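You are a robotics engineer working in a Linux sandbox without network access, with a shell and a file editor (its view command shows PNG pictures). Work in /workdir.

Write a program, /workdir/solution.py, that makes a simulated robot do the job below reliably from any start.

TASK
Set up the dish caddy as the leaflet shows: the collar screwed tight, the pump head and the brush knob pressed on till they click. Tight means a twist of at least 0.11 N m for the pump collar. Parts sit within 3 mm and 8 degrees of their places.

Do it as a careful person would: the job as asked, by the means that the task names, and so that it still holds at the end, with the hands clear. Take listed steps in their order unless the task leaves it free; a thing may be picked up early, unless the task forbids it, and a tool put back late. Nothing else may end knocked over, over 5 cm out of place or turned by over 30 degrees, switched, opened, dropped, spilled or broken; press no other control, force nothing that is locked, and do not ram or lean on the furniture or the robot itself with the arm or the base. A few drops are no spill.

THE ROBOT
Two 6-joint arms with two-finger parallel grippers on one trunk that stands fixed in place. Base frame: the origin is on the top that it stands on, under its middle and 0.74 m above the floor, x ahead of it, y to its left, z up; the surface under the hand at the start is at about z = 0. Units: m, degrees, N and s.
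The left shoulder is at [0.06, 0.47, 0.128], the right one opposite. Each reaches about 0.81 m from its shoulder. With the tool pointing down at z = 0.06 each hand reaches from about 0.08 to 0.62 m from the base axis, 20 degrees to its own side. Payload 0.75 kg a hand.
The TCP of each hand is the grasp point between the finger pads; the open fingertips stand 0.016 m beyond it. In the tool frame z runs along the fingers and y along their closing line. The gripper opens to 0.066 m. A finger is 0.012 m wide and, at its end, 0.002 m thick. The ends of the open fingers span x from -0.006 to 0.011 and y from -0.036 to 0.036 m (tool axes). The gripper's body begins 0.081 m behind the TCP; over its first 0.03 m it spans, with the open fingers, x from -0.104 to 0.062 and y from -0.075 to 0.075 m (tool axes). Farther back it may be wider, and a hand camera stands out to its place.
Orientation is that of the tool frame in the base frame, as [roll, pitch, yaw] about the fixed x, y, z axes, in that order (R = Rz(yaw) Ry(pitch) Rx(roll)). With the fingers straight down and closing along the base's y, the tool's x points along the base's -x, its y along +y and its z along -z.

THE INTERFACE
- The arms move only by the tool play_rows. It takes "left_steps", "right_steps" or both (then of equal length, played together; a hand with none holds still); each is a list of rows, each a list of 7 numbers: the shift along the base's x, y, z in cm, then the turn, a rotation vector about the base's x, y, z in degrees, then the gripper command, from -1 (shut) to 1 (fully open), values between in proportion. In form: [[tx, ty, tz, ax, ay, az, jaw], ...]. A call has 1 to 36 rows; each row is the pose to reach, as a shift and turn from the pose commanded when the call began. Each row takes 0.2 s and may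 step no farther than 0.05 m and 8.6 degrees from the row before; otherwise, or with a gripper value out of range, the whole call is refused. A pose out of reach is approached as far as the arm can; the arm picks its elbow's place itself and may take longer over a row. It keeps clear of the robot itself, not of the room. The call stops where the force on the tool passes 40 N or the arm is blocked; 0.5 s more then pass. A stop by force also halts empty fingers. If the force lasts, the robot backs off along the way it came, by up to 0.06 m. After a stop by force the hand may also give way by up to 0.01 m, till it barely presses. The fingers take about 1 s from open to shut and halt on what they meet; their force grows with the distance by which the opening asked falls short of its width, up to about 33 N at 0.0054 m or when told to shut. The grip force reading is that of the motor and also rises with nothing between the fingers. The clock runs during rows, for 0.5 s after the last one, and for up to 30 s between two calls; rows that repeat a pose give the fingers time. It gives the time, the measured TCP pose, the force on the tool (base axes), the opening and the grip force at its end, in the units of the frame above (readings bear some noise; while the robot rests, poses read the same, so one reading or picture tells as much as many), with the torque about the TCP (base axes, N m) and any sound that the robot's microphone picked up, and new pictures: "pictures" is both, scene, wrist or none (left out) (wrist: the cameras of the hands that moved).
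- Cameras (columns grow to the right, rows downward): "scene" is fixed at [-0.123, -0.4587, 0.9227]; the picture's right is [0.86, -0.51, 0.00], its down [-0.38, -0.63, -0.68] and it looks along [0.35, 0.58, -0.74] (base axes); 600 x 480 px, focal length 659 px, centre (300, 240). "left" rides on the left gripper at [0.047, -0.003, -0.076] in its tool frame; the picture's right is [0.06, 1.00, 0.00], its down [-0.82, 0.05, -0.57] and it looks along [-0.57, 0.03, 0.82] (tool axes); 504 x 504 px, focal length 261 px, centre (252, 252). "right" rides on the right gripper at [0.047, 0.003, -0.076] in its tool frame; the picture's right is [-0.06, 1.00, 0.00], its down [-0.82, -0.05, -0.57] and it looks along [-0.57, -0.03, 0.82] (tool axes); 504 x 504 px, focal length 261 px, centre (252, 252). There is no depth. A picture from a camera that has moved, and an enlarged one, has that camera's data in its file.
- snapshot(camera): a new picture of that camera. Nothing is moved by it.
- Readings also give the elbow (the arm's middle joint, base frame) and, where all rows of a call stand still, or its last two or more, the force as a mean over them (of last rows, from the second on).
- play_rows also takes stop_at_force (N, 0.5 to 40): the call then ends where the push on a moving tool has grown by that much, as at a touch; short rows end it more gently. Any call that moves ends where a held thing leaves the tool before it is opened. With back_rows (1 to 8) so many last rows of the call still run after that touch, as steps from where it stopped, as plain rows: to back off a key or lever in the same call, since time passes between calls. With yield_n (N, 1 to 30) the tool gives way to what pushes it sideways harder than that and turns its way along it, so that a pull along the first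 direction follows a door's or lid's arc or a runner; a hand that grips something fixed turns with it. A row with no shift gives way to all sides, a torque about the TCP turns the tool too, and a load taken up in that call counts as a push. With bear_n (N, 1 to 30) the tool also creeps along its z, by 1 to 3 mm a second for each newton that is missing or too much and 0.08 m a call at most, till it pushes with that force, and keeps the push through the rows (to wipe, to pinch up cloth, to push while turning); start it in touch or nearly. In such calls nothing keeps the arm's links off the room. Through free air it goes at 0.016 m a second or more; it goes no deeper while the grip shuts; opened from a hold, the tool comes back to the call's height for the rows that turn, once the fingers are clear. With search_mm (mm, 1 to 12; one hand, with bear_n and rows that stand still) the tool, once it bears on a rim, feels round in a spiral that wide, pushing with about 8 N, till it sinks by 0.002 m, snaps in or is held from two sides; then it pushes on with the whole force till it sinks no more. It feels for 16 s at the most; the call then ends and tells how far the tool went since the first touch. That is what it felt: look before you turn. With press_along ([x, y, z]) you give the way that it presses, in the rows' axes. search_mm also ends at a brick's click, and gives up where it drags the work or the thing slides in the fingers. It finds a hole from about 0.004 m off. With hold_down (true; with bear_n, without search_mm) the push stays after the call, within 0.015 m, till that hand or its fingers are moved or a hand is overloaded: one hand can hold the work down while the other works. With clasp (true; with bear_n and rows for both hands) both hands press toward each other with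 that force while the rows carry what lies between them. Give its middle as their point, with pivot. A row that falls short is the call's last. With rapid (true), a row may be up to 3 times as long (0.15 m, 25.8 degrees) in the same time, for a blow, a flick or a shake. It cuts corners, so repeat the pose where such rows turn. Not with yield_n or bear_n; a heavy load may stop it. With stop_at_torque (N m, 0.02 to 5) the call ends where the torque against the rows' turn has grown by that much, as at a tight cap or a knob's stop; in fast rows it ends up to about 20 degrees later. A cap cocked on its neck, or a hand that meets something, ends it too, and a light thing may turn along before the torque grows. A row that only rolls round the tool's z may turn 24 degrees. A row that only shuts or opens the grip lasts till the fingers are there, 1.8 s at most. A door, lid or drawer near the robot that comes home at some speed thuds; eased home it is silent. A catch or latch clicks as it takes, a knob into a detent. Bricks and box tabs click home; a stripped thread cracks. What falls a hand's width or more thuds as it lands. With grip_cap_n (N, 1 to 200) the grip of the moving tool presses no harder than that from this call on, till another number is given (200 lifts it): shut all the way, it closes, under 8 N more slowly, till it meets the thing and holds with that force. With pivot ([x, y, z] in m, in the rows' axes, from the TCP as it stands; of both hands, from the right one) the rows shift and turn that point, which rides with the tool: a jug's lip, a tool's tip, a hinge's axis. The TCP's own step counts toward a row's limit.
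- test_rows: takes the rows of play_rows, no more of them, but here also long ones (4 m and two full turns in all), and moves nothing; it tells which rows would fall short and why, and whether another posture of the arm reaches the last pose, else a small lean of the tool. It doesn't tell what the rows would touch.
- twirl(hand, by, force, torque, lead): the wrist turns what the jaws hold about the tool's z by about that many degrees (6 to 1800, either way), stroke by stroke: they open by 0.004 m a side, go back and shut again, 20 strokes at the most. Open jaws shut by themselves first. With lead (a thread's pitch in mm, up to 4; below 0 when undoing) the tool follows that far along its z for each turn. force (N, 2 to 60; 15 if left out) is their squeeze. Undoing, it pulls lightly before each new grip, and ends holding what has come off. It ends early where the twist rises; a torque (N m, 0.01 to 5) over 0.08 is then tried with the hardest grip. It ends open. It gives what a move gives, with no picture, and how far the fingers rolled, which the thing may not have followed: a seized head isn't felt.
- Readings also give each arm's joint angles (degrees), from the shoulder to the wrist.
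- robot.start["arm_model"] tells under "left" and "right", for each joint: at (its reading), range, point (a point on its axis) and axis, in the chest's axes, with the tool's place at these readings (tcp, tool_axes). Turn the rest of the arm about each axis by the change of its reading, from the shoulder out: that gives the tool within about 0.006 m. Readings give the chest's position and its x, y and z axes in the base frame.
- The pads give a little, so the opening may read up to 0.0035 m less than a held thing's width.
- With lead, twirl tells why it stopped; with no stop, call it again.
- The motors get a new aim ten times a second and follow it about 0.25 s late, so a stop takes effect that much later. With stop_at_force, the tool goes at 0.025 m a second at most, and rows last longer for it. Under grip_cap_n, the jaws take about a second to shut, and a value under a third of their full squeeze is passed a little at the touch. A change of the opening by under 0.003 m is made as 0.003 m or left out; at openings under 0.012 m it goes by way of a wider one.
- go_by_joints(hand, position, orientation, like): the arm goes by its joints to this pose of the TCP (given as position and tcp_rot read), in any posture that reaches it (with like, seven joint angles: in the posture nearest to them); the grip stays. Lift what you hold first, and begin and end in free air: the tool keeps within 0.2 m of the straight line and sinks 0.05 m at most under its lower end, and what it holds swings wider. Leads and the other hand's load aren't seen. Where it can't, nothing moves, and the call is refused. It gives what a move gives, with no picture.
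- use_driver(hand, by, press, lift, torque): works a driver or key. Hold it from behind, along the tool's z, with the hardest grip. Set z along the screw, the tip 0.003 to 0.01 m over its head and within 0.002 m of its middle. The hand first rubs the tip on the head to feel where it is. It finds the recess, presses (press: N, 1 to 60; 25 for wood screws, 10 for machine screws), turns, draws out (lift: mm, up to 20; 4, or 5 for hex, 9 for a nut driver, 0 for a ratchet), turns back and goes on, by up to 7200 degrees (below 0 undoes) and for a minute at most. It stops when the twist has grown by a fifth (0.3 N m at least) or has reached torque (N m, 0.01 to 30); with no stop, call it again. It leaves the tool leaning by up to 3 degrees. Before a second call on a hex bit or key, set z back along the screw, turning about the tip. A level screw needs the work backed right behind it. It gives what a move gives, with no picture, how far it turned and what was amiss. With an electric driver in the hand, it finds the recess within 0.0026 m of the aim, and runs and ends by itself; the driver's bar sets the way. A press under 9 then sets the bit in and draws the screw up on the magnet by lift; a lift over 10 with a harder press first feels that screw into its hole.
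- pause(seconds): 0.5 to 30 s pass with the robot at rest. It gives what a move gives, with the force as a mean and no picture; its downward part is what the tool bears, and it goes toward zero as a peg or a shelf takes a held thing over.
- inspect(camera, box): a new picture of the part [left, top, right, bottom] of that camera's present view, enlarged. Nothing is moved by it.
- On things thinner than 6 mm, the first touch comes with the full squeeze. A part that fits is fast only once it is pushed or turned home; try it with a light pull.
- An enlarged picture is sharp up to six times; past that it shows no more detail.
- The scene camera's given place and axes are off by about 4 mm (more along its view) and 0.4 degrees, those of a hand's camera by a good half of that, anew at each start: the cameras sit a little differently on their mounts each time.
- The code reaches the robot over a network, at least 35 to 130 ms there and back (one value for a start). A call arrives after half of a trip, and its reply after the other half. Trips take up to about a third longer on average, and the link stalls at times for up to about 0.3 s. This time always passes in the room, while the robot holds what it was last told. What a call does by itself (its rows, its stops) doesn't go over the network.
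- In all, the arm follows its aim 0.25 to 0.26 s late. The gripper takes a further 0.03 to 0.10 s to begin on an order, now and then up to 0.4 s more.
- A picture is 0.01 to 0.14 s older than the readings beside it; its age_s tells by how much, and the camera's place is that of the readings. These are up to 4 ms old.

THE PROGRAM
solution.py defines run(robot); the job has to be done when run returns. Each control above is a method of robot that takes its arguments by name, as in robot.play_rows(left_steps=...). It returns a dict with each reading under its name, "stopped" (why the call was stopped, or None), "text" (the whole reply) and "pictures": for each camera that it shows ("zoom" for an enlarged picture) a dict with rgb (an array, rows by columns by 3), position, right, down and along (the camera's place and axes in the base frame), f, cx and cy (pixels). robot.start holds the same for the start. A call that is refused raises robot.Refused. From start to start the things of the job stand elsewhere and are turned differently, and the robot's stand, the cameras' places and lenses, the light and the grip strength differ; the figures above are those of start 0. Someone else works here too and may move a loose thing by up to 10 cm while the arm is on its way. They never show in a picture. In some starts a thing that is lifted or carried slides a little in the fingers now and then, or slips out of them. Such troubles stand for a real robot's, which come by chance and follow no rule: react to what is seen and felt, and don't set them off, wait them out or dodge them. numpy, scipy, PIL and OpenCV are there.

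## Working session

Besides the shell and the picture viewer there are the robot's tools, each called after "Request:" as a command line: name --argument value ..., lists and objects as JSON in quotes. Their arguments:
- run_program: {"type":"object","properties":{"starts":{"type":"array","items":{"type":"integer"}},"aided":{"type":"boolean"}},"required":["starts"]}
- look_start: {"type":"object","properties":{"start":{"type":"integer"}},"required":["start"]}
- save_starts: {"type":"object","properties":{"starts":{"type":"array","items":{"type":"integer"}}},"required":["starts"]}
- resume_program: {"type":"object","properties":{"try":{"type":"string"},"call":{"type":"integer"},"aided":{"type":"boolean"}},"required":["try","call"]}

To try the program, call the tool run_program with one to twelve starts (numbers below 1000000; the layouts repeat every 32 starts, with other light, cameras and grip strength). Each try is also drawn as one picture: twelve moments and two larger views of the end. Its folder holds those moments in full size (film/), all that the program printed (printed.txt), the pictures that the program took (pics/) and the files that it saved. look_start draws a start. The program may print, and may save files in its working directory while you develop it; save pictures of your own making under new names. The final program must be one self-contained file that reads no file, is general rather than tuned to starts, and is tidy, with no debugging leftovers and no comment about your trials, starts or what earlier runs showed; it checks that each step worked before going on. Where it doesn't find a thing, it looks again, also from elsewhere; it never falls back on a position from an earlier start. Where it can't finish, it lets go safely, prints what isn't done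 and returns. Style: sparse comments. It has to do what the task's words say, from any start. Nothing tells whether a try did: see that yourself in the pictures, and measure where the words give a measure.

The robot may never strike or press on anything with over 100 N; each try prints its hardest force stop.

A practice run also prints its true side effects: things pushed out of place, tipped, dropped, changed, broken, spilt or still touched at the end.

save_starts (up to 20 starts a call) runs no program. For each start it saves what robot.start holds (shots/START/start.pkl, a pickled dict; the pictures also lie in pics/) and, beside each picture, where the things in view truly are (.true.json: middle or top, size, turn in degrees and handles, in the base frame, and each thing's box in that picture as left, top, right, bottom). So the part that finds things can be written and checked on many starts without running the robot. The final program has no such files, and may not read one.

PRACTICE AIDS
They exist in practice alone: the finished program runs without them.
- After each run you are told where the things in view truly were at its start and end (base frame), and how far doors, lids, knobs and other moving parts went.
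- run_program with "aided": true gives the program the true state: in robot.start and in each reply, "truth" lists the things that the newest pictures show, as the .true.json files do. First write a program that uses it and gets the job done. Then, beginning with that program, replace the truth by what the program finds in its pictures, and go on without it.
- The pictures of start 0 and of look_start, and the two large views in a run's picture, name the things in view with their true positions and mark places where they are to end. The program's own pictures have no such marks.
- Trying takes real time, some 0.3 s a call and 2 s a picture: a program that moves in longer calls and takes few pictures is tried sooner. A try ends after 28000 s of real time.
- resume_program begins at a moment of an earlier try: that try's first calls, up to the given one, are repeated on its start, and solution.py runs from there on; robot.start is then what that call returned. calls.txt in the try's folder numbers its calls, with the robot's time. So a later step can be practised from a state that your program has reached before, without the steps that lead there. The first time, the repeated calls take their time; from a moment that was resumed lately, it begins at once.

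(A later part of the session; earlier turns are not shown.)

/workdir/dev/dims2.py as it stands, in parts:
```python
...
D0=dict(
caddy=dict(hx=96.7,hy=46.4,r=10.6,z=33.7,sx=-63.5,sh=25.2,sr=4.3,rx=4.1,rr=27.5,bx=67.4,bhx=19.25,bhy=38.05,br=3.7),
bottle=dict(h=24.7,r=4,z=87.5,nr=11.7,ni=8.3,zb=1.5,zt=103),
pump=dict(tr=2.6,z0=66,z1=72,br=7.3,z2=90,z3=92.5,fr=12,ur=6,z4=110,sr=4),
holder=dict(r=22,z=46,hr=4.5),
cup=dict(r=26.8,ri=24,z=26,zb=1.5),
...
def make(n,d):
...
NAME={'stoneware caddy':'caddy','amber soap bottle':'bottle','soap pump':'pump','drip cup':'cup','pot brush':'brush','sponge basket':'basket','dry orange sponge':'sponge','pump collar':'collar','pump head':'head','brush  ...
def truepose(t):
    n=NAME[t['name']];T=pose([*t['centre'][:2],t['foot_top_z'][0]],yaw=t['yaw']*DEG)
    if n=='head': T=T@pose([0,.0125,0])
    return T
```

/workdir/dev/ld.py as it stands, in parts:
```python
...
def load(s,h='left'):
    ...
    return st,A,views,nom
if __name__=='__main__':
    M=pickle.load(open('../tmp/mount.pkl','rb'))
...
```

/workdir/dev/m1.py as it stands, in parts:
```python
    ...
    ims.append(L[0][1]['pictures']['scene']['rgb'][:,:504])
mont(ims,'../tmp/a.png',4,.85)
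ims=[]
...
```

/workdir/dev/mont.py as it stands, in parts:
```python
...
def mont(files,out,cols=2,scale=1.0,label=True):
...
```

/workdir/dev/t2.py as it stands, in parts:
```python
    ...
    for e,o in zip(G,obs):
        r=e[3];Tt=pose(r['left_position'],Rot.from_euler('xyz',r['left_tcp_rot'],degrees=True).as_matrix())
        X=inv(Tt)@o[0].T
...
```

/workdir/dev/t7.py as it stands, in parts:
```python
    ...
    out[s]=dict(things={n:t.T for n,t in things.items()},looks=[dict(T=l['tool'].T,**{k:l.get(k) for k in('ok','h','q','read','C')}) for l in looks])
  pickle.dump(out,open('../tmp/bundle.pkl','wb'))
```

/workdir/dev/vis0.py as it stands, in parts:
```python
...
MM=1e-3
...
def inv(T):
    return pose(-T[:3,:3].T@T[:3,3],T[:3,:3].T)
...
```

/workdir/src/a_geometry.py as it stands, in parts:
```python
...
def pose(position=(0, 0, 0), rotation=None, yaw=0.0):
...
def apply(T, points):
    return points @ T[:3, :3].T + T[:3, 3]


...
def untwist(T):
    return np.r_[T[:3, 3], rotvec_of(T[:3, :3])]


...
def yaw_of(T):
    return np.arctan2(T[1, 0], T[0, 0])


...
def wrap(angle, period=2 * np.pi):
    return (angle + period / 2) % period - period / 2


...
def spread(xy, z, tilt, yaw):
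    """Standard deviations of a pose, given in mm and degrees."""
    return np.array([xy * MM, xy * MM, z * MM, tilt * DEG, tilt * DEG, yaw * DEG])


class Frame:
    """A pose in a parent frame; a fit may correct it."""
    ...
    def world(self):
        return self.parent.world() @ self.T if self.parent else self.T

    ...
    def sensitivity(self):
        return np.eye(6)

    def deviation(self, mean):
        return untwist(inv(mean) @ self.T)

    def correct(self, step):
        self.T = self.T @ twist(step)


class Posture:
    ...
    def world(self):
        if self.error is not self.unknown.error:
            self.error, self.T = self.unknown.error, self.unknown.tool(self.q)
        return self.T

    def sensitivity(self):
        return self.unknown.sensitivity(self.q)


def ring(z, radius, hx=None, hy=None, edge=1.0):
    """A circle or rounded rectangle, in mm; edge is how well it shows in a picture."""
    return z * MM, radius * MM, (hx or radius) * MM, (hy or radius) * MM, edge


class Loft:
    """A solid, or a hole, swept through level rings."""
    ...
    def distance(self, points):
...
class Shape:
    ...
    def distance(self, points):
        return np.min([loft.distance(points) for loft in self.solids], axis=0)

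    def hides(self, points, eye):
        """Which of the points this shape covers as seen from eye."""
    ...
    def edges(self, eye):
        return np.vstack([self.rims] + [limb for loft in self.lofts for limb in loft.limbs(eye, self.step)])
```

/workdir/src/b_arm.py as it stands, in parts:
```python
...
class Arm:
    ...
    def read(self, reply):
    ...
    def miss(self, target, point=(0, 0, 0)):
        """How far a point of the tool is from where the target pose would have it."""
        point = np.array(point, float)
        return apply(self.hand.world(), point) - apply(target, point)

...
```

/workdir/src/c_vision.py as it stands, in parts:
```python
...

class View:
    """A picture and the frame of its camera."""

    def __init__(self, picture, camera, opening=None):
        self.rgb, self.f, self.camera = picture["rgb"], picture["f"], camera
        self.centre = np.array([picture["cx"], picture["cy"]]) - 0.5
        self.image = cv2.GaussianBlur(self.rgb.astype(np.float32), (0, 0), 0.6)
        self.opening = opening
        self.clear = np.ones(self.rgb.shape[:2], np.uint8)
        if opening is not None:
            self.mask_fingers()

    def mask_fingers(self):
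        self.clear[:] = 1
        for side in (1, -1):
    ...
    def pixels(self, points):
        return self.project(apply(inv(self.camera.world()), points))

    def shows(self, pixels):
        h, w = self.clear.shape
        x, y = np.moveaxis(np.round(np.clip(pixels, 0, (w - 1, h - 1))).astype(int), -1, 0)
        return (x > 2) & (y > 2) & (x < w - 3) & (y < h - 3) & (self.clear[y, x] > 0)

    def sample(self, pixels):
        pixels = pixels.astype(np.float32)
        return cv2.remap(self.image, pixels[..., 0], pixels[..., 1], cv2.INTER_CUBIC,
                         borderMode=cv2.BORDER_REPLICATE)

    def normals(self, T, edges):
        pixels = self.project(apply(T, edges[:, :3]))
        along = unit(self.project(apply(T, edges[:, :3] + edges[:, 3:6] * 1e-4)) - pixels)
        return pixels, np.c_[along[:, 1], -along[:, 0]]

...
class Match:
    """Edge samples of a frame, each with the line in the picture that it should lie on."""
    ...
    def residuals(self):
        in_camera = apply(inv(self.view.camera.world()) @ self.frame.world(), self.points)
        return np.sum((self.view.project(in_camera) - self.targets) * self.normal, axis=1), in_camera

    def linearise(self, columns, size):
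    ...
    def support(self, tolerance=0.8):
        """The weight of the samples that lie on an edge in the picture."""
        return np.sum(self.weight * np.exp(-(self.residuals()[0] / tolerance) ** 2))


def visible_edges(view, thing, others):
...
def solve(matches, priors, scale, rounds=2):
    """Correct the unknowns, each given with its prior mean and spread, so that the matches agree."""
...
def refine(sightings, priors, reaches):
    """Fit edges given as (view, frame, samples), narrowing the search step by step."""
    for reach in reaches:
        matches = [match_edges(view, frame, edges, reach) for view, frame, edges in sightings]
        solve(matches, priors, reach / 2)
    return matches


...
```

```bash
cd /workdir/dev; cat > t10.py <<'E'
from ld import *
import json,os
B=pickle.load(open('../tmp/bundle.pkl','rb'))
def mk(st,D):
    things={}
    for t in st['truth']:
        if t['name'] in NAME:
            n=NAME[t['name']];f=things[n]=Frame(truepose(t));f.shape=make(n,D[n]);f.name=n;f.T0=f.T.copy();f.sig=spread(.3,.01,.01,.3)
    things['pump'].sig=spread(1,.2,2,.3)
    return things
def sight(V,things): return [(v,t,e) for v in V for t in things.values() for e in [visible_edges(v,t,things.values())] if len(e)>5]
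def setup(s,D):
    st,A,V,nom=load(s);things=mk(st,D)
    lk=[l for l in B[s]['looks'] if l['h']=='left'];W=[v for v in V if v.tag!='zoom'];assert len(lk)==len(W)
    for it in range(6):
        H=np.diag(A.ERROR_SPREAD**-2.);b=H@A.error
        for l,v in zip(lk,W):
            if l['ok']<.45 or l['C'] is None: continue
            P=v.camera.parent.parent;e=untwist(inv(l['T'])@P.world());J=P.sensitivity();Wt=np.linalg.inv(l['C']+np.diag(spread(.7,.7,.2,.2)**2));Wt=Wt/(1+e@Wt@e/20*(it>1))
            H+=J.T@Wt@J;b+=J.T@Wt@e
        A.correct(-np.linalg.solve(H,b))
    pri={A:(np.zeros(18),A.ERROR_SPREAD)}|{v.camera.parent:(np.eye(4),spread(.3,.3,.1,.1)) for v in W}|{t:(t.T0,t.sig) for t in things.values()}
    refine(sight(W,things),pri,(6,4,3,2))
    M=refine(sight(V,things),pri,(4,3,2))
    return st,A,V,things,pri,M
def draw(v,things,k=1):
    im=cv2.resize(v.rgb,None,fx=k,fy=k) if k!=1 else v.rgb.copy()
    for t in things:
        e=visible_edges(v,t,things)
        for u in v.pixels(apply(t.world(),e[:,:3])): cv2.circle(im,tuple(int(round(((a+.5)*k-.5)*16)) for a in u),14,(255,0,255),-1,cv2.LINE_AA,4)
    return im
if __name__=='__main__':
    D=pickle.load(open('../tmp/D.pkl','rb')) if os.path.exists('../tmp/D.pkl') else D0
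    S=[setup(s,D) for s in B]
    for st,A,V,things,pri,M in S:
        print((A.error/np.r_[[DEG]*6,[MM]*3,[DEG]*3,[MM]*3,[DEG]*3]))
        R=np.array([untwist(v.camera.parent.T) for v in V if v.tag!='zoom'])/np.r_[[MM]*3,[DEG]*3];print('  res',R.std(0),np.abs(R).max(0))
    for it in range(4):
      for n in D:
        keys=[k for k in D[n] if k not in('zb',)];H=np.eye(len(keys))*.5;b=H@np.array([D[n][k]-D0[n][k] for k in keys])
        sh=[make(n,{**D[n],k:D[n][k]+1e-4}) for k in keys]
        for st,A,V,things,pri,M in S:
            if n not in things: continue
            t=things[n];Hs=np.zeros((len(keys)+6,)*2);bs=np.zeros(len(keys)+6);Hs[-6:,-6:]=np.diag(t.sig**-2.);bs[-6:]=t.deviation(t.T0)*t.sig**-2.
            for m in M:
                if m.frame is not t: continue
                eye=apply(inv(t.world()),m.view.camera.world()[:3,3]);E=t.shape.edges(eye)
                idx=np.linalg.norm(E[None,:,:3]-m.points[:,None],axis=2).argmin(1)
                e,Jp=m.linearise({t:slice(0,6)},6);J=np.zeros((len(e),len(keys)))
                for i,s2 in enumerate(sh):
                    E2=s2.edges(eye)
                    if len(E2)!=len(E): continue
                    J[:,i]=(Match(m.view,t,m.points+E2[idx,:3]-E[idx,:3],m.targets,m.normal,m.weight).residuals()[0]-e)/1e-4
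                w=m.weight/(1+(e/(1.5 if m.view.f>300 else .8))**2)**2;J=np.c_[J,Jp];Hs+=J.T@(J*w[:,None]);bs+=J.T@(w*e)
            K=Hs[:-6,-6:]@np.linalg.inv(Hs[-6:,-6:]);H+=Hs[:-6,:-6]-K@Hs[-6:,:-6];b+=bs[:-6]-K@bs[-6:]
        d=-np.linalg.solve(H,b)*1.5
        D={**D,n:{**D[n],**{k:round(D[n][k]+x,2) for k,x in zip(keys,d)}}}
      for i,(st,A,V,things,pri,M) in enumerate(S):
        for n,t in things.items(): t.shape=make(n,D[n])
        S[i]=(st,A,V,things,pri,refine(sight(V,things),pri,(4,3)))
    for n in D: print(n,{k:float(x) for k,x in D[n].items()})
    pickle.dump(D,open('../tmp/D.pkl','wb'))
    pickle.dump([(st['left_position'],A.error,A.mount,[v.camera.parent.T for v in V],{n:t.T for n,t in things.items()}) for st,A,V,things,pri,M in S],open('../tmp/fit.pkl','wb'))
    from mont import mont
    ims=[draw(v,list(S[i][3].values())) for i in(1,3) for v in S[i][2] if v.tag=='zoom']
    mont(ims,'../tmp/a.png',5,.7)
E
time python3 t10.py
```

```text
[ 0.33 -0.43  0.3  -0.69  0.13 -1.59  1.13 -0.75 -3.19  0.11  0.09 -0.04 -0.23  0.11 -1.56  0.19 -0.17 -0.04]
  res [0.22 0.18 0.38 0.05 0.07 0.05] [0.45 0.41 0.93 0.12 0.17 0.14]
[-0.37 -0.17  0.72  1.3  -1.65 -0.45 -1.09 -1.43 -2.79  0.32 -0.17  0.03 -0.36  0.23 -1.49  0.14 -0.22 -0.01]
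  res [0.28 0.31 0.35 0.06 0.09 0.07] [0.53 0.77 0.72 0.14 0.19 0.19]
[-0.39  0.02  0.57  1.87  0.5  -1.14  3.47 -2.77 -0.3   0.01 -0.14 -0.14 -0.45  0.19 -1.25  0.22 -0.06 -0.03]
  res [0.24 0.26 0.32 0.06 0.08 0.06] [0.57 0.82 0.85 0.18 0.2  0.1 ]
[-0.6  -0.05  0.35  2.05 -0.12 -0.53  1.25 -0.86 -1.61  0.28 -0.01 -0.06 -0.3   0.14 -1.03  0.17  0.   -0.01]
  res [0.23 0.28 0.35 0.06 0.08 0.06] [0.51 0.56 0.72 0.13 0.21 0.15]
[-0.46  0.35 -0.27  1.67 -0.44 -2.03 -1.68 -2.02 -1.96  0.33 -0.14  0.05 -0.27 -0.37 -0.45 -0.11 -0.22 -0.05]
  res [0.23 0.28 0.37 0.08 0.08 0.07] [0.59 0.73 0.95 0.27 0.13 0.2 ]
caddy {'hx': 97.56, 'hy': 46.72, 'r': 10.37, 'z': 33.97, 'sx': -63.97, 'sh': 25.42, 'sr': 4.53, 'rx': 4.06, 'rr': 27.44, 'bx': 67.81, 'bhx': 19.45, 'bhy': 38.4, 'br': 3.36}
bottle {'h': 24.74, 'r': 4.83, 'z': 86.72, 'nr': 12.29, 'ni': 8.3, 'zb': 1.5, 'zt': 102.79}
pump {'tr': 2.89, 'z0': 63.99, 'z1': 70.47, 'br': 7.76, 'z2': 91.08, 'z3': 92.14, 'fr': 12.37, 'ur': 6.04, 'z4': 110.31, 'sr': 4.02}
holder {'r': 21.94, 'z': 45.89, 'hr': 4.45}
cup {'r': 27.09, 'ri': 23.58, 'z': 25.77, 'zb': 1.5}
brush {'r': 22.0, 'z0': 23.46, 'z1': 34.36, 'r1': 20.24, 'z2': 36.77, 'pr': 5.98, 'zt': 45.2}
basket {'hx': 18.86, 'hy': 37.83, 'r': 2.94, 'ix': 16.87, 'iy': 35.87, 'z': 45.89, 'zb': 1.5}
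sponge {'hx': 13.79, 'hy': 32.7, 'r': 3.23, 'z': 70.08, 'zb': 1.5}
collar {'r': 16.04, 'rt': 16.16, 'z': 15.73, 'hr': 6.16, 'z1': 14.0}
head {'r': 10.35, 'z': 17.5, 'w': 3.52, 'z0': 12.16, 'z1': 16.32, 'l': 35.09, 'zb': 0.0}
knob {'r': 16.82, 'z0': 18.18, 'r1': 14.25, 'z': 25.72, 'zb': 1.5}
real	0m50.653s
user	1m14.138s
sys	0m0.733s
```

View /workdir/tmp/a.png

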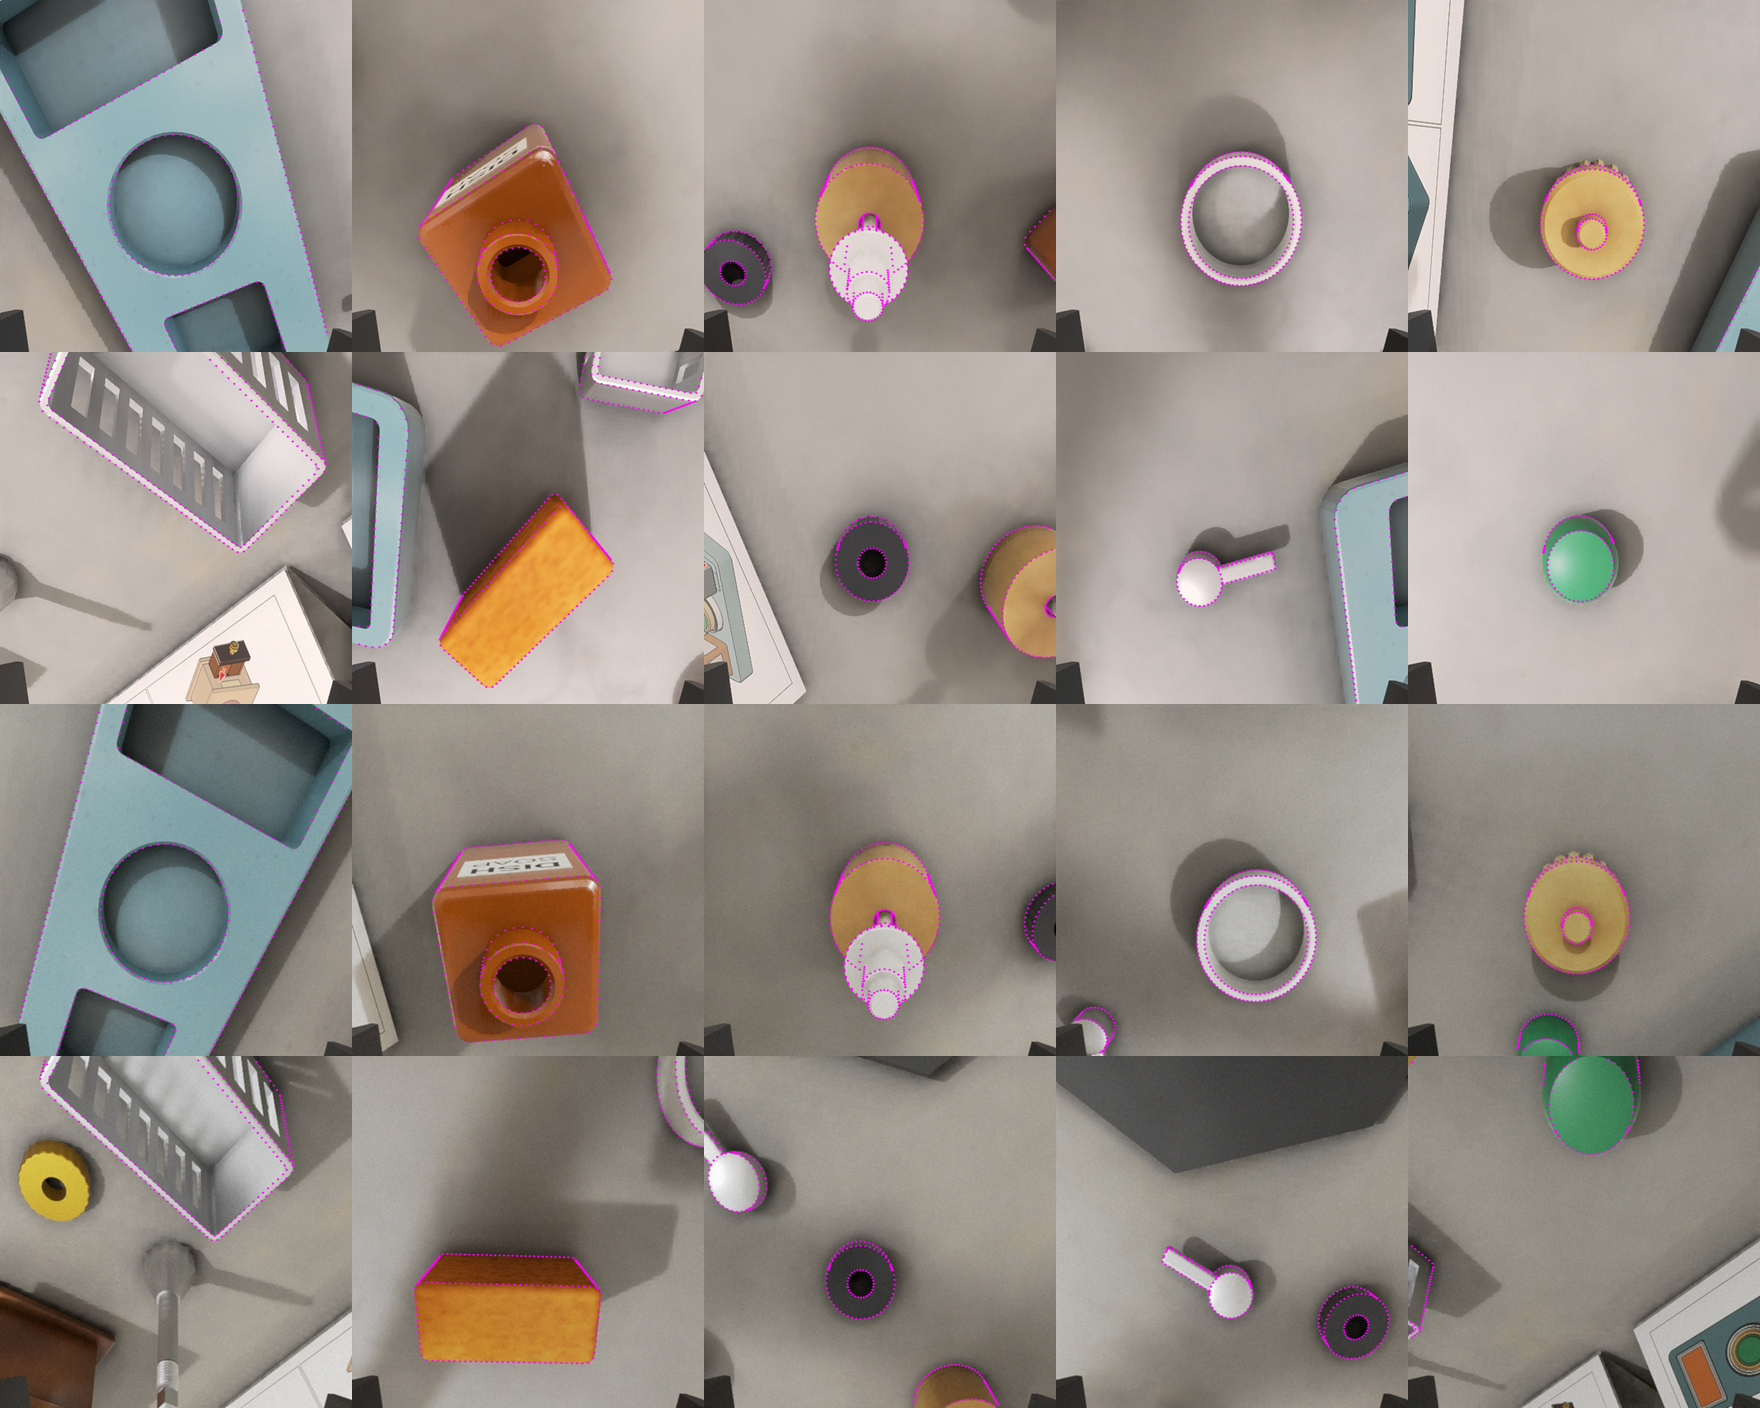

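```bash
cd /workdir; cat > src/d_parts.py <<'E'
from c_vision import *  #dev


# ------------------------------------------------------------------- parts

def well(at, floor, top, *section):
    return Loft(ring(floor, *section, edge=0), ring(top, *section), ring(top + 5, *section, edge=0),
                at=(at, 0), hole=True)


SHAPES = {
    "caddy": Shape(Loft(ring(0, 11, 97.7, 46.8, 0), ring(34, 10.4, 97.7, 46.8), sides=0),
                   well(-64, 10, 34, 4.5, 25.5, 25.5), well(4, 20, 34, 27.5), well(68, 10, 34, 3.4, 19.5, 38.5),
                   step=3),
    "bottle": Shape(Loft(ring(1.5, 4.8, 24.8, 24.8, 0.5), ring(86.7, 4.8, 24.8, 24.8)),
                    Loft(ring(86.7, 12.3, edge=0.3), ring(102.8, 12.3)), well(0, 20, 102.8, 8.3), step=3),
    "holder": Shape(Loft(ring(0, 22, edge=0.5), ring(45.9, 22)), well(0, 8, 45.9, 4.5)),
    "pump": Shape(Loft(ring(0, 2.9, edge=0), ring(64, 2.9, edge=0), ring(70.5, 7.7, edge=0.5), ring(91, 7.7, edge=0)),
                  Loft(ring(91, 12.3, edge=0), ring(92.2, 12.3)),
                  Loft(ring(92.2, 6, edge=0), ring(110.3, 6, edge=0.5)),
                  Loft(ring(110.3, 4, edge=0), ring(120, 4, edge=0.5))),
    "collar": Shape(Loft(ring(0, 16.1, edge=0.7), ring(15.7, 16.1)), well(0, -1, 15.7, 6.2)),
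    "head": Shape(Loft(ring(0, 10.5, edge=0.5), ring(17.5, 10.4)),
                  Loft(ring(12, 1, 3.5, 13.5, 0.3), ring(16.3, 1, 3.5, 13.5), at=(0, -21.6))),
    "cup": Shape(Loft(ring(1.5, 27, edge=0.5), ring(25.8, 27)), well(0, 3, 25.8, 23.6)),
    "brush": Shape(Loft(ring(0, 20, edge=0), ring(23.5, 20, edge=0), sides=0),
                   Loft(ring(23.5, 22), ring(34.4, 22), ring(36.5, 20.2, edge=0)),
                   Loft(ring(36.5, 6, edge=0.5), ring(45.3, 6, edge=0.5))),
    "knob": Shape(Loft(ring(1.5, 16.8, edge=0.7), ring(18.2, 16.8, edge=0), ring(25.7, 14.2))),
    "basket": Shape(Loft(ring(1.5, 3, 18.9, 37.9, 0.5), ring(45.9, 3, 18.9, 37.9)), well(0, 3, 45.9, 1, 16.9, 35.9)),
    "sponge": Shape(Loft(ring(1.5, 3.2, 13.8, 32.7, 0.5), ring(70.1, 3.2, 13.8, 32.7))),
}
E
cd dev; cat > t11.py <<'E'
from t10 import *
from d_parts import SHAPES
F=pickle.load(open('../tmp/fit.pkl','rb'))
TOP=dict(caddy=34,bottle=86.7,holder=46,collar=15.7,head=17,cup=26,brush=35,knob=25.7,basket=46,sponge=70,pump=92)
def table(v):
    T=v.camera.world();u=np.stack(np.meshgrid(np.arange(4,v.rgb.shape[1]-4,5),np.arange(4,v.rgb.shape[0]-4,5)),-1).reshape(-1,2)
    ray=np.c_[(u-v.centre)/v.f,np.ones(len(u))]@T[:3,:3].T;p=T[:3,3]-ray*T[2,3]/ray[:,2:]
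    c=v.image[u[:,1],u[:,0]];ok=v.shows(u)&(ray[:,2]<0)&(p[:,0]>0)&(p[:,0]<.44)&(p[:,1]>-.15)&(p[:,1]<.55)&(np.ptp(c,axis=1)<.25*c.max(1))&(c.max(1)>70)
    return np.median(c[ok],0) if ok.sum()>20 else None
def feat(c,w):
    c=(c+4)/(w+4);s=c.sum(-1)
    return np.stack([(c[...,0]-c[...,1])/s,(c[...,1]-c[...,2])/s,np.log(s/3)],-1)
out={n:[] for n in TOP};ws=[]
def foot(n):
    g=np.stack(np.meshgrid(np.arange(-100,100,2),np.arange(-50,50,2),[-1]),-1).reshape(-1,3)*MM
    p=g[SHAPES[n].hides(g,np.array([0,0,10.]))|(SHAPES[n].distance(g+[0,0,.006])<0)];p[:,2]=TOP[n]*MM;return p
FP={n:foot(n) for n in TOP}
for s,(_,err,mt,res,Ts) in zip(B,F):
    st,A,V,nom=load(s);A.error=err
    for v,r in zip(V,res): v.camera.parent.T=r
    for v in V:
        w=table(v)
        if w is None or v.tag=='zoom': continue
        ws.append(w)
        for n,T in Ts.items():
            u=v.pixels(apply(T,FP[n]))
            if v.shows(u).mean()>.9 and np.linalg.norm(T[:3,3]-v.camera.world()[:3,3])<.6:
                f=feat(v.sample(u[None])[0],w);out[n].append(np.r_[np.median(f,0),np.subtract(*np.percentile(f,[84,16],axis=0))/2])
print(np.percentile(ws,[0,10,50,90,100],axis=0))
np.set_printoptions(precision=3)
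for n,a in out.items():
    a=np.array(a);print(n,len(a),np.median(a[:,:3],0),'between',a[:,:3].std(0),'within',np.median(a[:,3:],0))
E
python3 t11.py
```

```text
[[112.49 113.24 102.54]
 [127.78 125.81 118.68]
 [149.4  148.04 139.07]
 [171.31 172.78 164.49]
 [194.45 189.49 182.75]]
caddy 28 [-0.055 -0.027  0.003] between [0.012 0.006 0.092] within [0.013 0.005 0.452]
bottle 30 [ 0.21  0.11 -0.49] between [0.023 0.019 0.114] within [0.071 0.058 0.327]
holder 44 [ 0.08   0.112 -0.121] between [0.02  0.018 0.122] within [0.041 0.06  0.147]
collar 50 [-0.002 -0.016 -0.887] between [0.008 0.005 0.299] within [0.004 0.006 0.175]
head 51 [-0.003 -0.016  0.322] between [0.007 0.004 0.117] within [0.002 0.003 0.074]
cup 33 [-0.003 -0.007  0.027] between [0.006 0.004 0.144] within [0.003 0.008 0.382]
brush 40 [0.067 0.119 0.011] between [0.02  0.014 0.086] within [0.017 0.011 0.105]
knob 39 [-0.2    0.107 -0.219] between [0.03  0.017 0.122] within [0.067 0.034 0.136]
basket 31 [-0.004 -0.013 -0.184] between [0.008 0.006 0.278] within [0.003 0.005 0.376]
sponge 28 [ 0.183  0.201 -0.18 ] between [0.023 0.005 0.094] within [0.014 0.009 0.036]
pump 43 [-0.001 -0.006  0.203] between [0.007 0.005 0.1  ] within [0.002 0.005 0.106]
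```

```bash
cd /workdir; python3 - <<'E'
s=open('src/d_parts.py').read()
s+='''

class Part:
    """What a part looks like from above.

    face is the height of its top outline in mm, tint its red-green and green-blue
    chroma, shade its log brightness against the table with the spread of that, and
    symmetry how many times it repeats in a full turn (0 for a round one).
    """

    def __init__(self, name, face, tint, shade, symmetry):
        self.name, self.shape, self.face = name, SHAPES[name], face * MM
        self.tint, self.shade, self.symmetry = np.array(tint), shade, symmetry

    def likeness(self, colours):
        size = np.linalg.norm(self.tint)
        along = self.tint / size
        off = colours[..., :2] - self.tint
        chi = ((off @ along / (0.014 + 0.25 * size)) ** 2 + (off @ (-along[1], along[0]) / (0.016 + 0.1 * size)) ** 2
               + ((colours[..., 2] - self.shade[0]) / self.shade[1]) ** 2)
        return (1 + chi / 4) ** -2


PARTS = {part.name: part for part in (
    Part("caddy", 34, (-0.055, -0.027), (-0.1, 0.6), 1),
    Part("bottle", 86.7, (0.21, 0.11), (-0.5, 0.5), 4),
    Part("holder", 45.9, (0.085, 0.115), (-0.12, 0.4), 0),
    Part("pump", 92.2, (-0.001, -0.006), (0.2, 0.3), 0),
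    Part("collar", 15.7, (-0.002, -0.016), (-0.95, 0.4), 0),
    Part("head", 17, (-0.003, -0.016), (0.3, 0.3), 1),
    Part("cup", 25.8, (-0.003, -0.007), (0.05, 0.5), 0),
    Part("brush", 34.4, (0.067, 0.119), (0.0, 0.35), 0),
    Part("knob", 24, (-0.2, 0.107), (-0.22, 0.4), 0),
    Part("basket", 45.9, (-0.004, -0.013), (-0.15, 0.6), 2),
    Part("sponge", 70.1, (0.183, 0.2), (-0.18, 0.35), 2),
)}


class Thing(Frame):
    def __init__(self, name, T, parent=None):
        super().__init__(T, parent)
        self.name, self.part, self.shape = name, PARTS[name], SHAPES[name]
'''
open('src/d_parts.py','w').write(s)
c=open('src/c_vision.py').read()
c=c.replace('''    def normals(self, T, edges):''','''    def colours(self, pixels):
        """Chroma and log brightness, taken against the grey of the table."""
        colour = np.maximum(self.sample(pixels) + 4, 1) / (self.grey + 4)
        total = colour.sum(axis=-1, keepdims=True)
        return np.concatenate([-np.diff(colour, axis=-1) / total, np.log(total / 3)], axis=-1)

    def table_grey(self):
        pixels = self.pixels(grid((0.22, 0.2), (0.24, 0.36), 0.008, 0.0)).reshape(-1, 2)
        colour = self.sample(pixels[None])[0][self.shows(pixels)]
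        colour = colour[(np.ptp(colour, axis=1) < 0.2 * colour.max(axis=1)) & (colour.max(axis=1) > 70)]
        return np.median(colour, axis=0) if len(colour) > 20 else np.array([150.0, 148, 140])

    def normals(self, T, edges):''')
c=c.replace('''            self.mask_fingers()

''','''            self.mask_fingers()
        self.grey = self.table_grey()

''',1)
c=c.replace('''class View:''','''def grid(centre, half, cell, z):
    x, y = (c + np.arange(-round(h / cell), round(h / cell) + 1) * cell for c, h in zip(centre, half))
    return np.stack(np.meshgrid(x, y, [z]), axis=-1)[:, :, 0]


class View:''')
open('src/c_vision.py','w').write(c)
E
cat > src/e_detect.py <<'E'
from d_parts import *  #dev


# --------------------------------------------------------------- detection

ABOVE = np.array([0, 0, 10.0])


class Stencil:
    """The outline and the footprint of a part in a resting pose, seen from straight above."""

    def __init__(self, part, rest, level, symmetry):
        self.part, self.rest, self.level, self.symmetry = part, rest, level, symmetry
        shape, eye = part.shape, apply(inv(rest), ABOVE)
        self.cell = 3 * MM if shape.radius > 0.08 else 1.5 * MM
        edges = shape.edges(eye)
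        edges = edges[~shape.hides(edges[:, :3], eye)]
        points, along = apply(rest, edges[:, :3]), edges[:, 3:6] @ rest[:3, :3].T
        self.points, self.angles = points[:, :2], np.arctan2(along[:, 0], -along[:, 1])
        self.weights = edges[:, 6] * np.exp(-((points[:, 2] - level) / 0.008) ** 2) * np.hypot(*along[:, :2].T)
        self.reach = np.hypot(*apply(rest, shape.skin)[:, :2].T).max()
        cells = grid((0, 0), (self.reach, self.reach), self.cell, -MM).reshape(-1, 3)
        self.footprint = cells[shape.hides(apply(inv(rest), cells), eye), :2]
        count = int(2 * np.pi * self.reach / (3 * self.cell) / symmetry) if symmetry else 1
        self.yaws = np.arange(count) * 2 * np.pi / count / max(symmetry, 1)

    def kernel(self, points, values, yaw):
        half = int(self.reach / self.cell) + 2
        x, y = np.round(points @ pose(yaw=yaw)[:2, :2].T / self.cell).astype(int).T + half
        kernel = np.zeros((2 * half + 1, 2 * half + 1), np.float32)
        np.add.at(kernel, (y, x), values)
        return kernel

    def search(self, view, centre, half, count=3):
        """The poses in this patch of the table where the part fits best."""
        cells = grid(centre, np.add(half, self.reach), self.cell, self.level)
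        pixels = view.pixels(cells)
        seen = view.shows(pixels) & (np.linalg.norm(cells - view.camera.world()[:3, 3], axis=2) < view.range)
        likeness = (self.part.likeness(view.colours(pixels)) * seen).astype(np.float32)
        likely = cv2.blur(likeness, (7, 7)) > 0.4
        if not likely.any():
            return []
        border = int(2 * self.reach / self.cell)
        window = tuple(slice(max(k.min() - border, 0), k.max() + border) for k in np.nonzero(likely))
        cells, pixels, seen, likeness = cells[window], pixels[window], seen[window], likeness[window]
        fields = edge_directions(view.sample(pixels), seen)
        best, best_yaw = np.zeros(seen.shape, np.float32), np.zeros(seen.shape)
        for yaw in self.yaws:
            angles = 2 * (self.angles + yaw)
            outline = sum(correlate(field, self.kernel(self.points, self.weights * wave(angles), yaw))
                          for field, wave in zip(fields, (np.cos, np.sin))) / self.weights.sum()
            score = outline * correlate(likeness, self.kernel(self.footprint, 1 / len(self.footprint), yaw))
            best_yaw[score > best] = yaw
            best = np.maximum(best, score)
        best *= np.all(np.abs(cells[..., :2] - centre) <= half, axis=2)
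        peaks = np.argwhere((best == ndimage.maximum_filter(best, 9)) & (best > max(0.04, 0.4 * best.max())))
        peaks = sorted(map(tuple, peaks), key=lambda k: -best[k])[:count]
        return [pose((*cells[k][:2], 0), yaw=best_yaw[k]) @ self.rest for k in peaks]

    def colour_fit(self, view, T):
        flat = T @ inv(self.rest)
        pixels = view.pixels(apply(flat, np.c_[self.footprint, np.full(len(self.footprint), self.level)]))
        seen = view.shows(pixels)
        return self.part.likeness(view.colours(pixels[None])[0])[seen].sum() / max(seen.sum(), 1), seen.mean()


def correlate(image, kernel):
    return cv2.filter2D(image, -1, kernel, borderType=cv2.BORDER_CONSTANT)


def edge_directions(image, seen):
    """Cosine and sine of twice the gradient's direction, fading out on faint edges."""
    dx, dy = (cv2.Sobel(image, -1, *order) / 8 for order in ((1, 0), (0, 1)))
    xx, yy, xy = (dx * dx).sum(axis=2), (dy * dy).sum(axis=2), (dx * dy).sum(axis=2)
    scale = cv2.erode(seen.astype(np.float32), np.ones((3, 3))) / (xx + yy + 80)
    return [cv2.GaussianBlur(field * scale, (0, 0), 0.7) for field in (xx - yy, 2 * xy)]


STANDING = {name: Stencil(part, np.eye(4), part.face, part.symmetry) for name, part in PARTS.items()}


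def judge(view, thing, stencil, others=(), freedom=spread(4, 2, 0.5, 6)):
    """Fit a supposed thing to the picture; returns how well it agrees and how much of it shows."""
    colour, seen = stencil.colour_fit(view, thing.world())
    if seen < 0.3:
        return 0.0, 0.0
    edges = visible_edges(view, thing, others)
    if len(edges) < 12:
        return 0.0, 0.0
    size = view.f * 0.004 / np.linalg.norm(thing.world()[:3, 3] - view.camera.world()[:3, 3])
    match, = refine([(view, thing, edges)], {thing: (thing.T, freedom)}, (size + 1.5, size / 2 + 1.5, 2))
    return match.support() / edges[:, 6].sum() * np.sqrt(stencil.colour_fit(view, thing.world())[0]), seen
E
sed -i 's/        self.opening = opening$/        self.opening, self.range = opening, 1.6 if opening is None else 0.62/' src/c_vision.py
cd dev; cat > t12.py <<'E'
from t10 import *
from e_detect import *
import time
F=pickle.load(open('../tmp/fit.pkl','rb'))
res={n:([],[]) for n in PARTS};t0=time.time();nv=0;miss={n:0 for n in PARTS}
for s,(_,err,mt,rs,Ts) in zip(B,F):
    st,A,V,nom=load(s);A.error=err
    for i,v in enumerate(V):
        if v.tag!='survey': continue
        nv+=1
        for n,T in Ts.items():
            S=STANDING[n];hit=False
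            for C in S.search(v,(.24,.2),(.28,.38)):
                t=Thing(n,C);q,seen=judge(v,t,S);ok=np.linalg.norm((t.T-T)[:2,3])<.008 and (not S.symmetry or abs(wrap(yaw_of(t.T)-yaw_of(T),2*np.pi/S.symmetry))<.2)
                res[n][ok].append((round(q,2),round(seen,1),s,i,*np.round(t.T[:2,3],2)));hit|=ok
            if not hit and S.colour_fit(v,T)[1]>.9 and np.linalg.norm(T[:3,3]-v.camera.world()[:3,3])<.55: miss[n]+=1
print((time.time()-t0)/nv,miss)
for n,(bad,good) in res.items(): print(n,'GOOD',*[f'{g[0]:.2f}' for g in sorted(good)],'\n   BAD',*['%.2f/%.1f(%d,%d:%.2f,%.2f)'%b for b in sorted(bad)[::-1][:5]])
E
python3 t12.py
```

```text
/workdir/src/a_geometry.py:174: RuntimeWarning: divide by zero encountered in scalar divide
  cos = (low[1] - slope * (eye[2] - low[0])) / np.hypot(*to_eye)
Traceback (most recent call last):
  File "/workdir/dev/t12.py", line 15, in <module>
    res[n][ok].append((round(q,2),round(seen,1),s,i,*np.round(t.T[:2,3],2)));hit|=ok
    ~~~~~~^^^^
TypeError: tuple indices must be integers or slices, not numpy.bool
```

```bash
cd /workdir/dev; sed -i 's|/ np.hypot(\*to_eye)|/ (np.hypot(*to_eye) + 1e-9)|' ../src/a_geometry.py; sed -i 's/res\[n\]\[ok\]/res[n][int(ok)]/' t12.py; python3 t12.py
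```

```text
2.6470708560943605 {'caddy': 0, 'bottle': 0, 'holder': 0, 'pump': 0, 'collar': 0, 'head': 0, 'cup': 0, 'brush': 0, 'knob': 0, 'basket': 0, 'sponge': 0}
caddy GOOD 0.66 0.72 0.72 0.73 0.74 0.74 0.75 0.75 0.76 0.76 0.77 0.77 0.78 0.78 0.79 0.80 0.80 0.80 0.81 0.82 0.82 0.82 
   BAD 0.38/1.0(7,5:0.43,0.19) 0.36/1.0(7,6:0.43,0.18) 0.36/1.0(7,4:0.43,0.19) 0.36/0.9(13,5:0.29,0.05) 0.35/1.0(2,4:0.36,0.26)
bottle GOOD 0.30 0.38 0.46 0.55 0.55 0.57 0.63 0.70 
   BAD 0.29/0.7(0,4:0.35,0.37) 0.25/0.8(7,4:0.42,0.36) 0.24/0.8(7,4:0.40,0.36) 0.23/0.9(0,4:0.34,0.37) 0.22/1.0(1,7:0.21,-0.13)
holder GOOD 0.50 0.50 0.52 0.53 0.56 0.57 0.65 
   BAD 0.64/1.0(1,5:0.45,0.13) 0.55/1.0(1,6:0.44,0.13) 0.53/1.0(1,4:0.44,0.13) 0.53/0.4(7,7:0.33,0.05) 0.52/1.0(13,7:0.06,0.12)
pump GOOD 0.37 0.46 0.49 0.54 0.55 0.59 0.64 
   BAD 0.28/1.0(13,4:0.31,0.30) 0.28/1.0(13,3:0.34,0.28) 0.28/1.0(7,5:0.49,0.21) 0.26/1.0(0,7:0.21,0.17) 0.26/1.0(0,6:0.25,0.16)
collar GOOD 0.43 0.50 0.62 0.65 0.74 0.77 0.77 0.79 0.80 0.81 
   BAD 0.37/1.0(0,7:0.24,-0.09) 0.36/0.8(0,6:0.18,-0.07) 0.33/1.0(0,7:0.21,-0.09) 0.31/1.0(13,7:0.10,-0.09) 0.28/1.0(1,6:0.46,-0.01)
head GOOD 0.62 0.62 0.65 0.72 0.76 0.76 0.78 0.81 0.89 
   BAD 0.44/1.0(13,6:0.50,0.15) 0.43/1.0(1,4:0.52,0.26) 0.42/1.0(2,6:0.51,-0.09) 0.41/1.0(13,4:0.47,0.26) 0.41/1.0(2,4:0.47,0.35)
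cup GOOD 0.67 0.70 0.71 0.71 0.75 0.75 0.77 0.77 0.79 0.79 
   BAD 0.34/1.0(2,7:0.19,0.15) 0.31/1.0(13,7:0.10,-0.04) 0.31/1.0(13,4:0.33,0.29) 0.31/1.0(7,4:0.20,0.26) 0.30/1.0(13,6:0.10,-0.04)
brush GOOD 0.45 0.60 0.61 0.62 0.62 0.62 0.64 0.71 0.72 0.76 0.80 
   BAD 0.48/1.0(0,4:0.24,0.32) 0.40/1.0(13,4:0.23,0.32) 0.39/1.0(1,3:0.40,0.39) 0.38/1.0(2,4:0.35,0.39) 0.37/1.0(7,3:0.29,0.37)
knob GOOD 0.56 0.62 0.68 0.68 0.70 0.71 0.72 0.73 0.73 0.74 0.77 0.77 0.80 0.80 
   BAD 0.24/0.9(2,7:0.34,0.08) 0.23/0.9(13,7:0.27,-0.03) 0.22/0.8(7,5:0.41,0.08) 0.19/1.0(13,5:0.29,-0.03) 0.19/1.0(2,4:0.51,0.25)
basket GOOD 0.41 0.46 0.49 0.51 0.52 0.53 0.56 0.59 0.62 
   BAD 0.43/1.0(1,4:0.45,0.00) 0.35/1.0(7,6:0.38,-0.02) 0.34/1.0(13,7:0.10,-0.02) 0.34/1.0(2,7:0.19,0.16) 0.32/1.0(13,4:0.52,-0.01)
sponge GOOD 0.71 0.77 0.81 0.81 0.82 0.83 0.83 0.84 0.84 0.85 0.85 0.86 
   BAD 0.35/1.0(2,4:0.42,0.07) 0.29/0.9(13,3:0.39,0.23) 0.28/0.8(7,4:0.12,0.14) 0.25/1.0(7,4:0.14,0.16) 0.21/1.0(1,7:0.28,-0.16)
```

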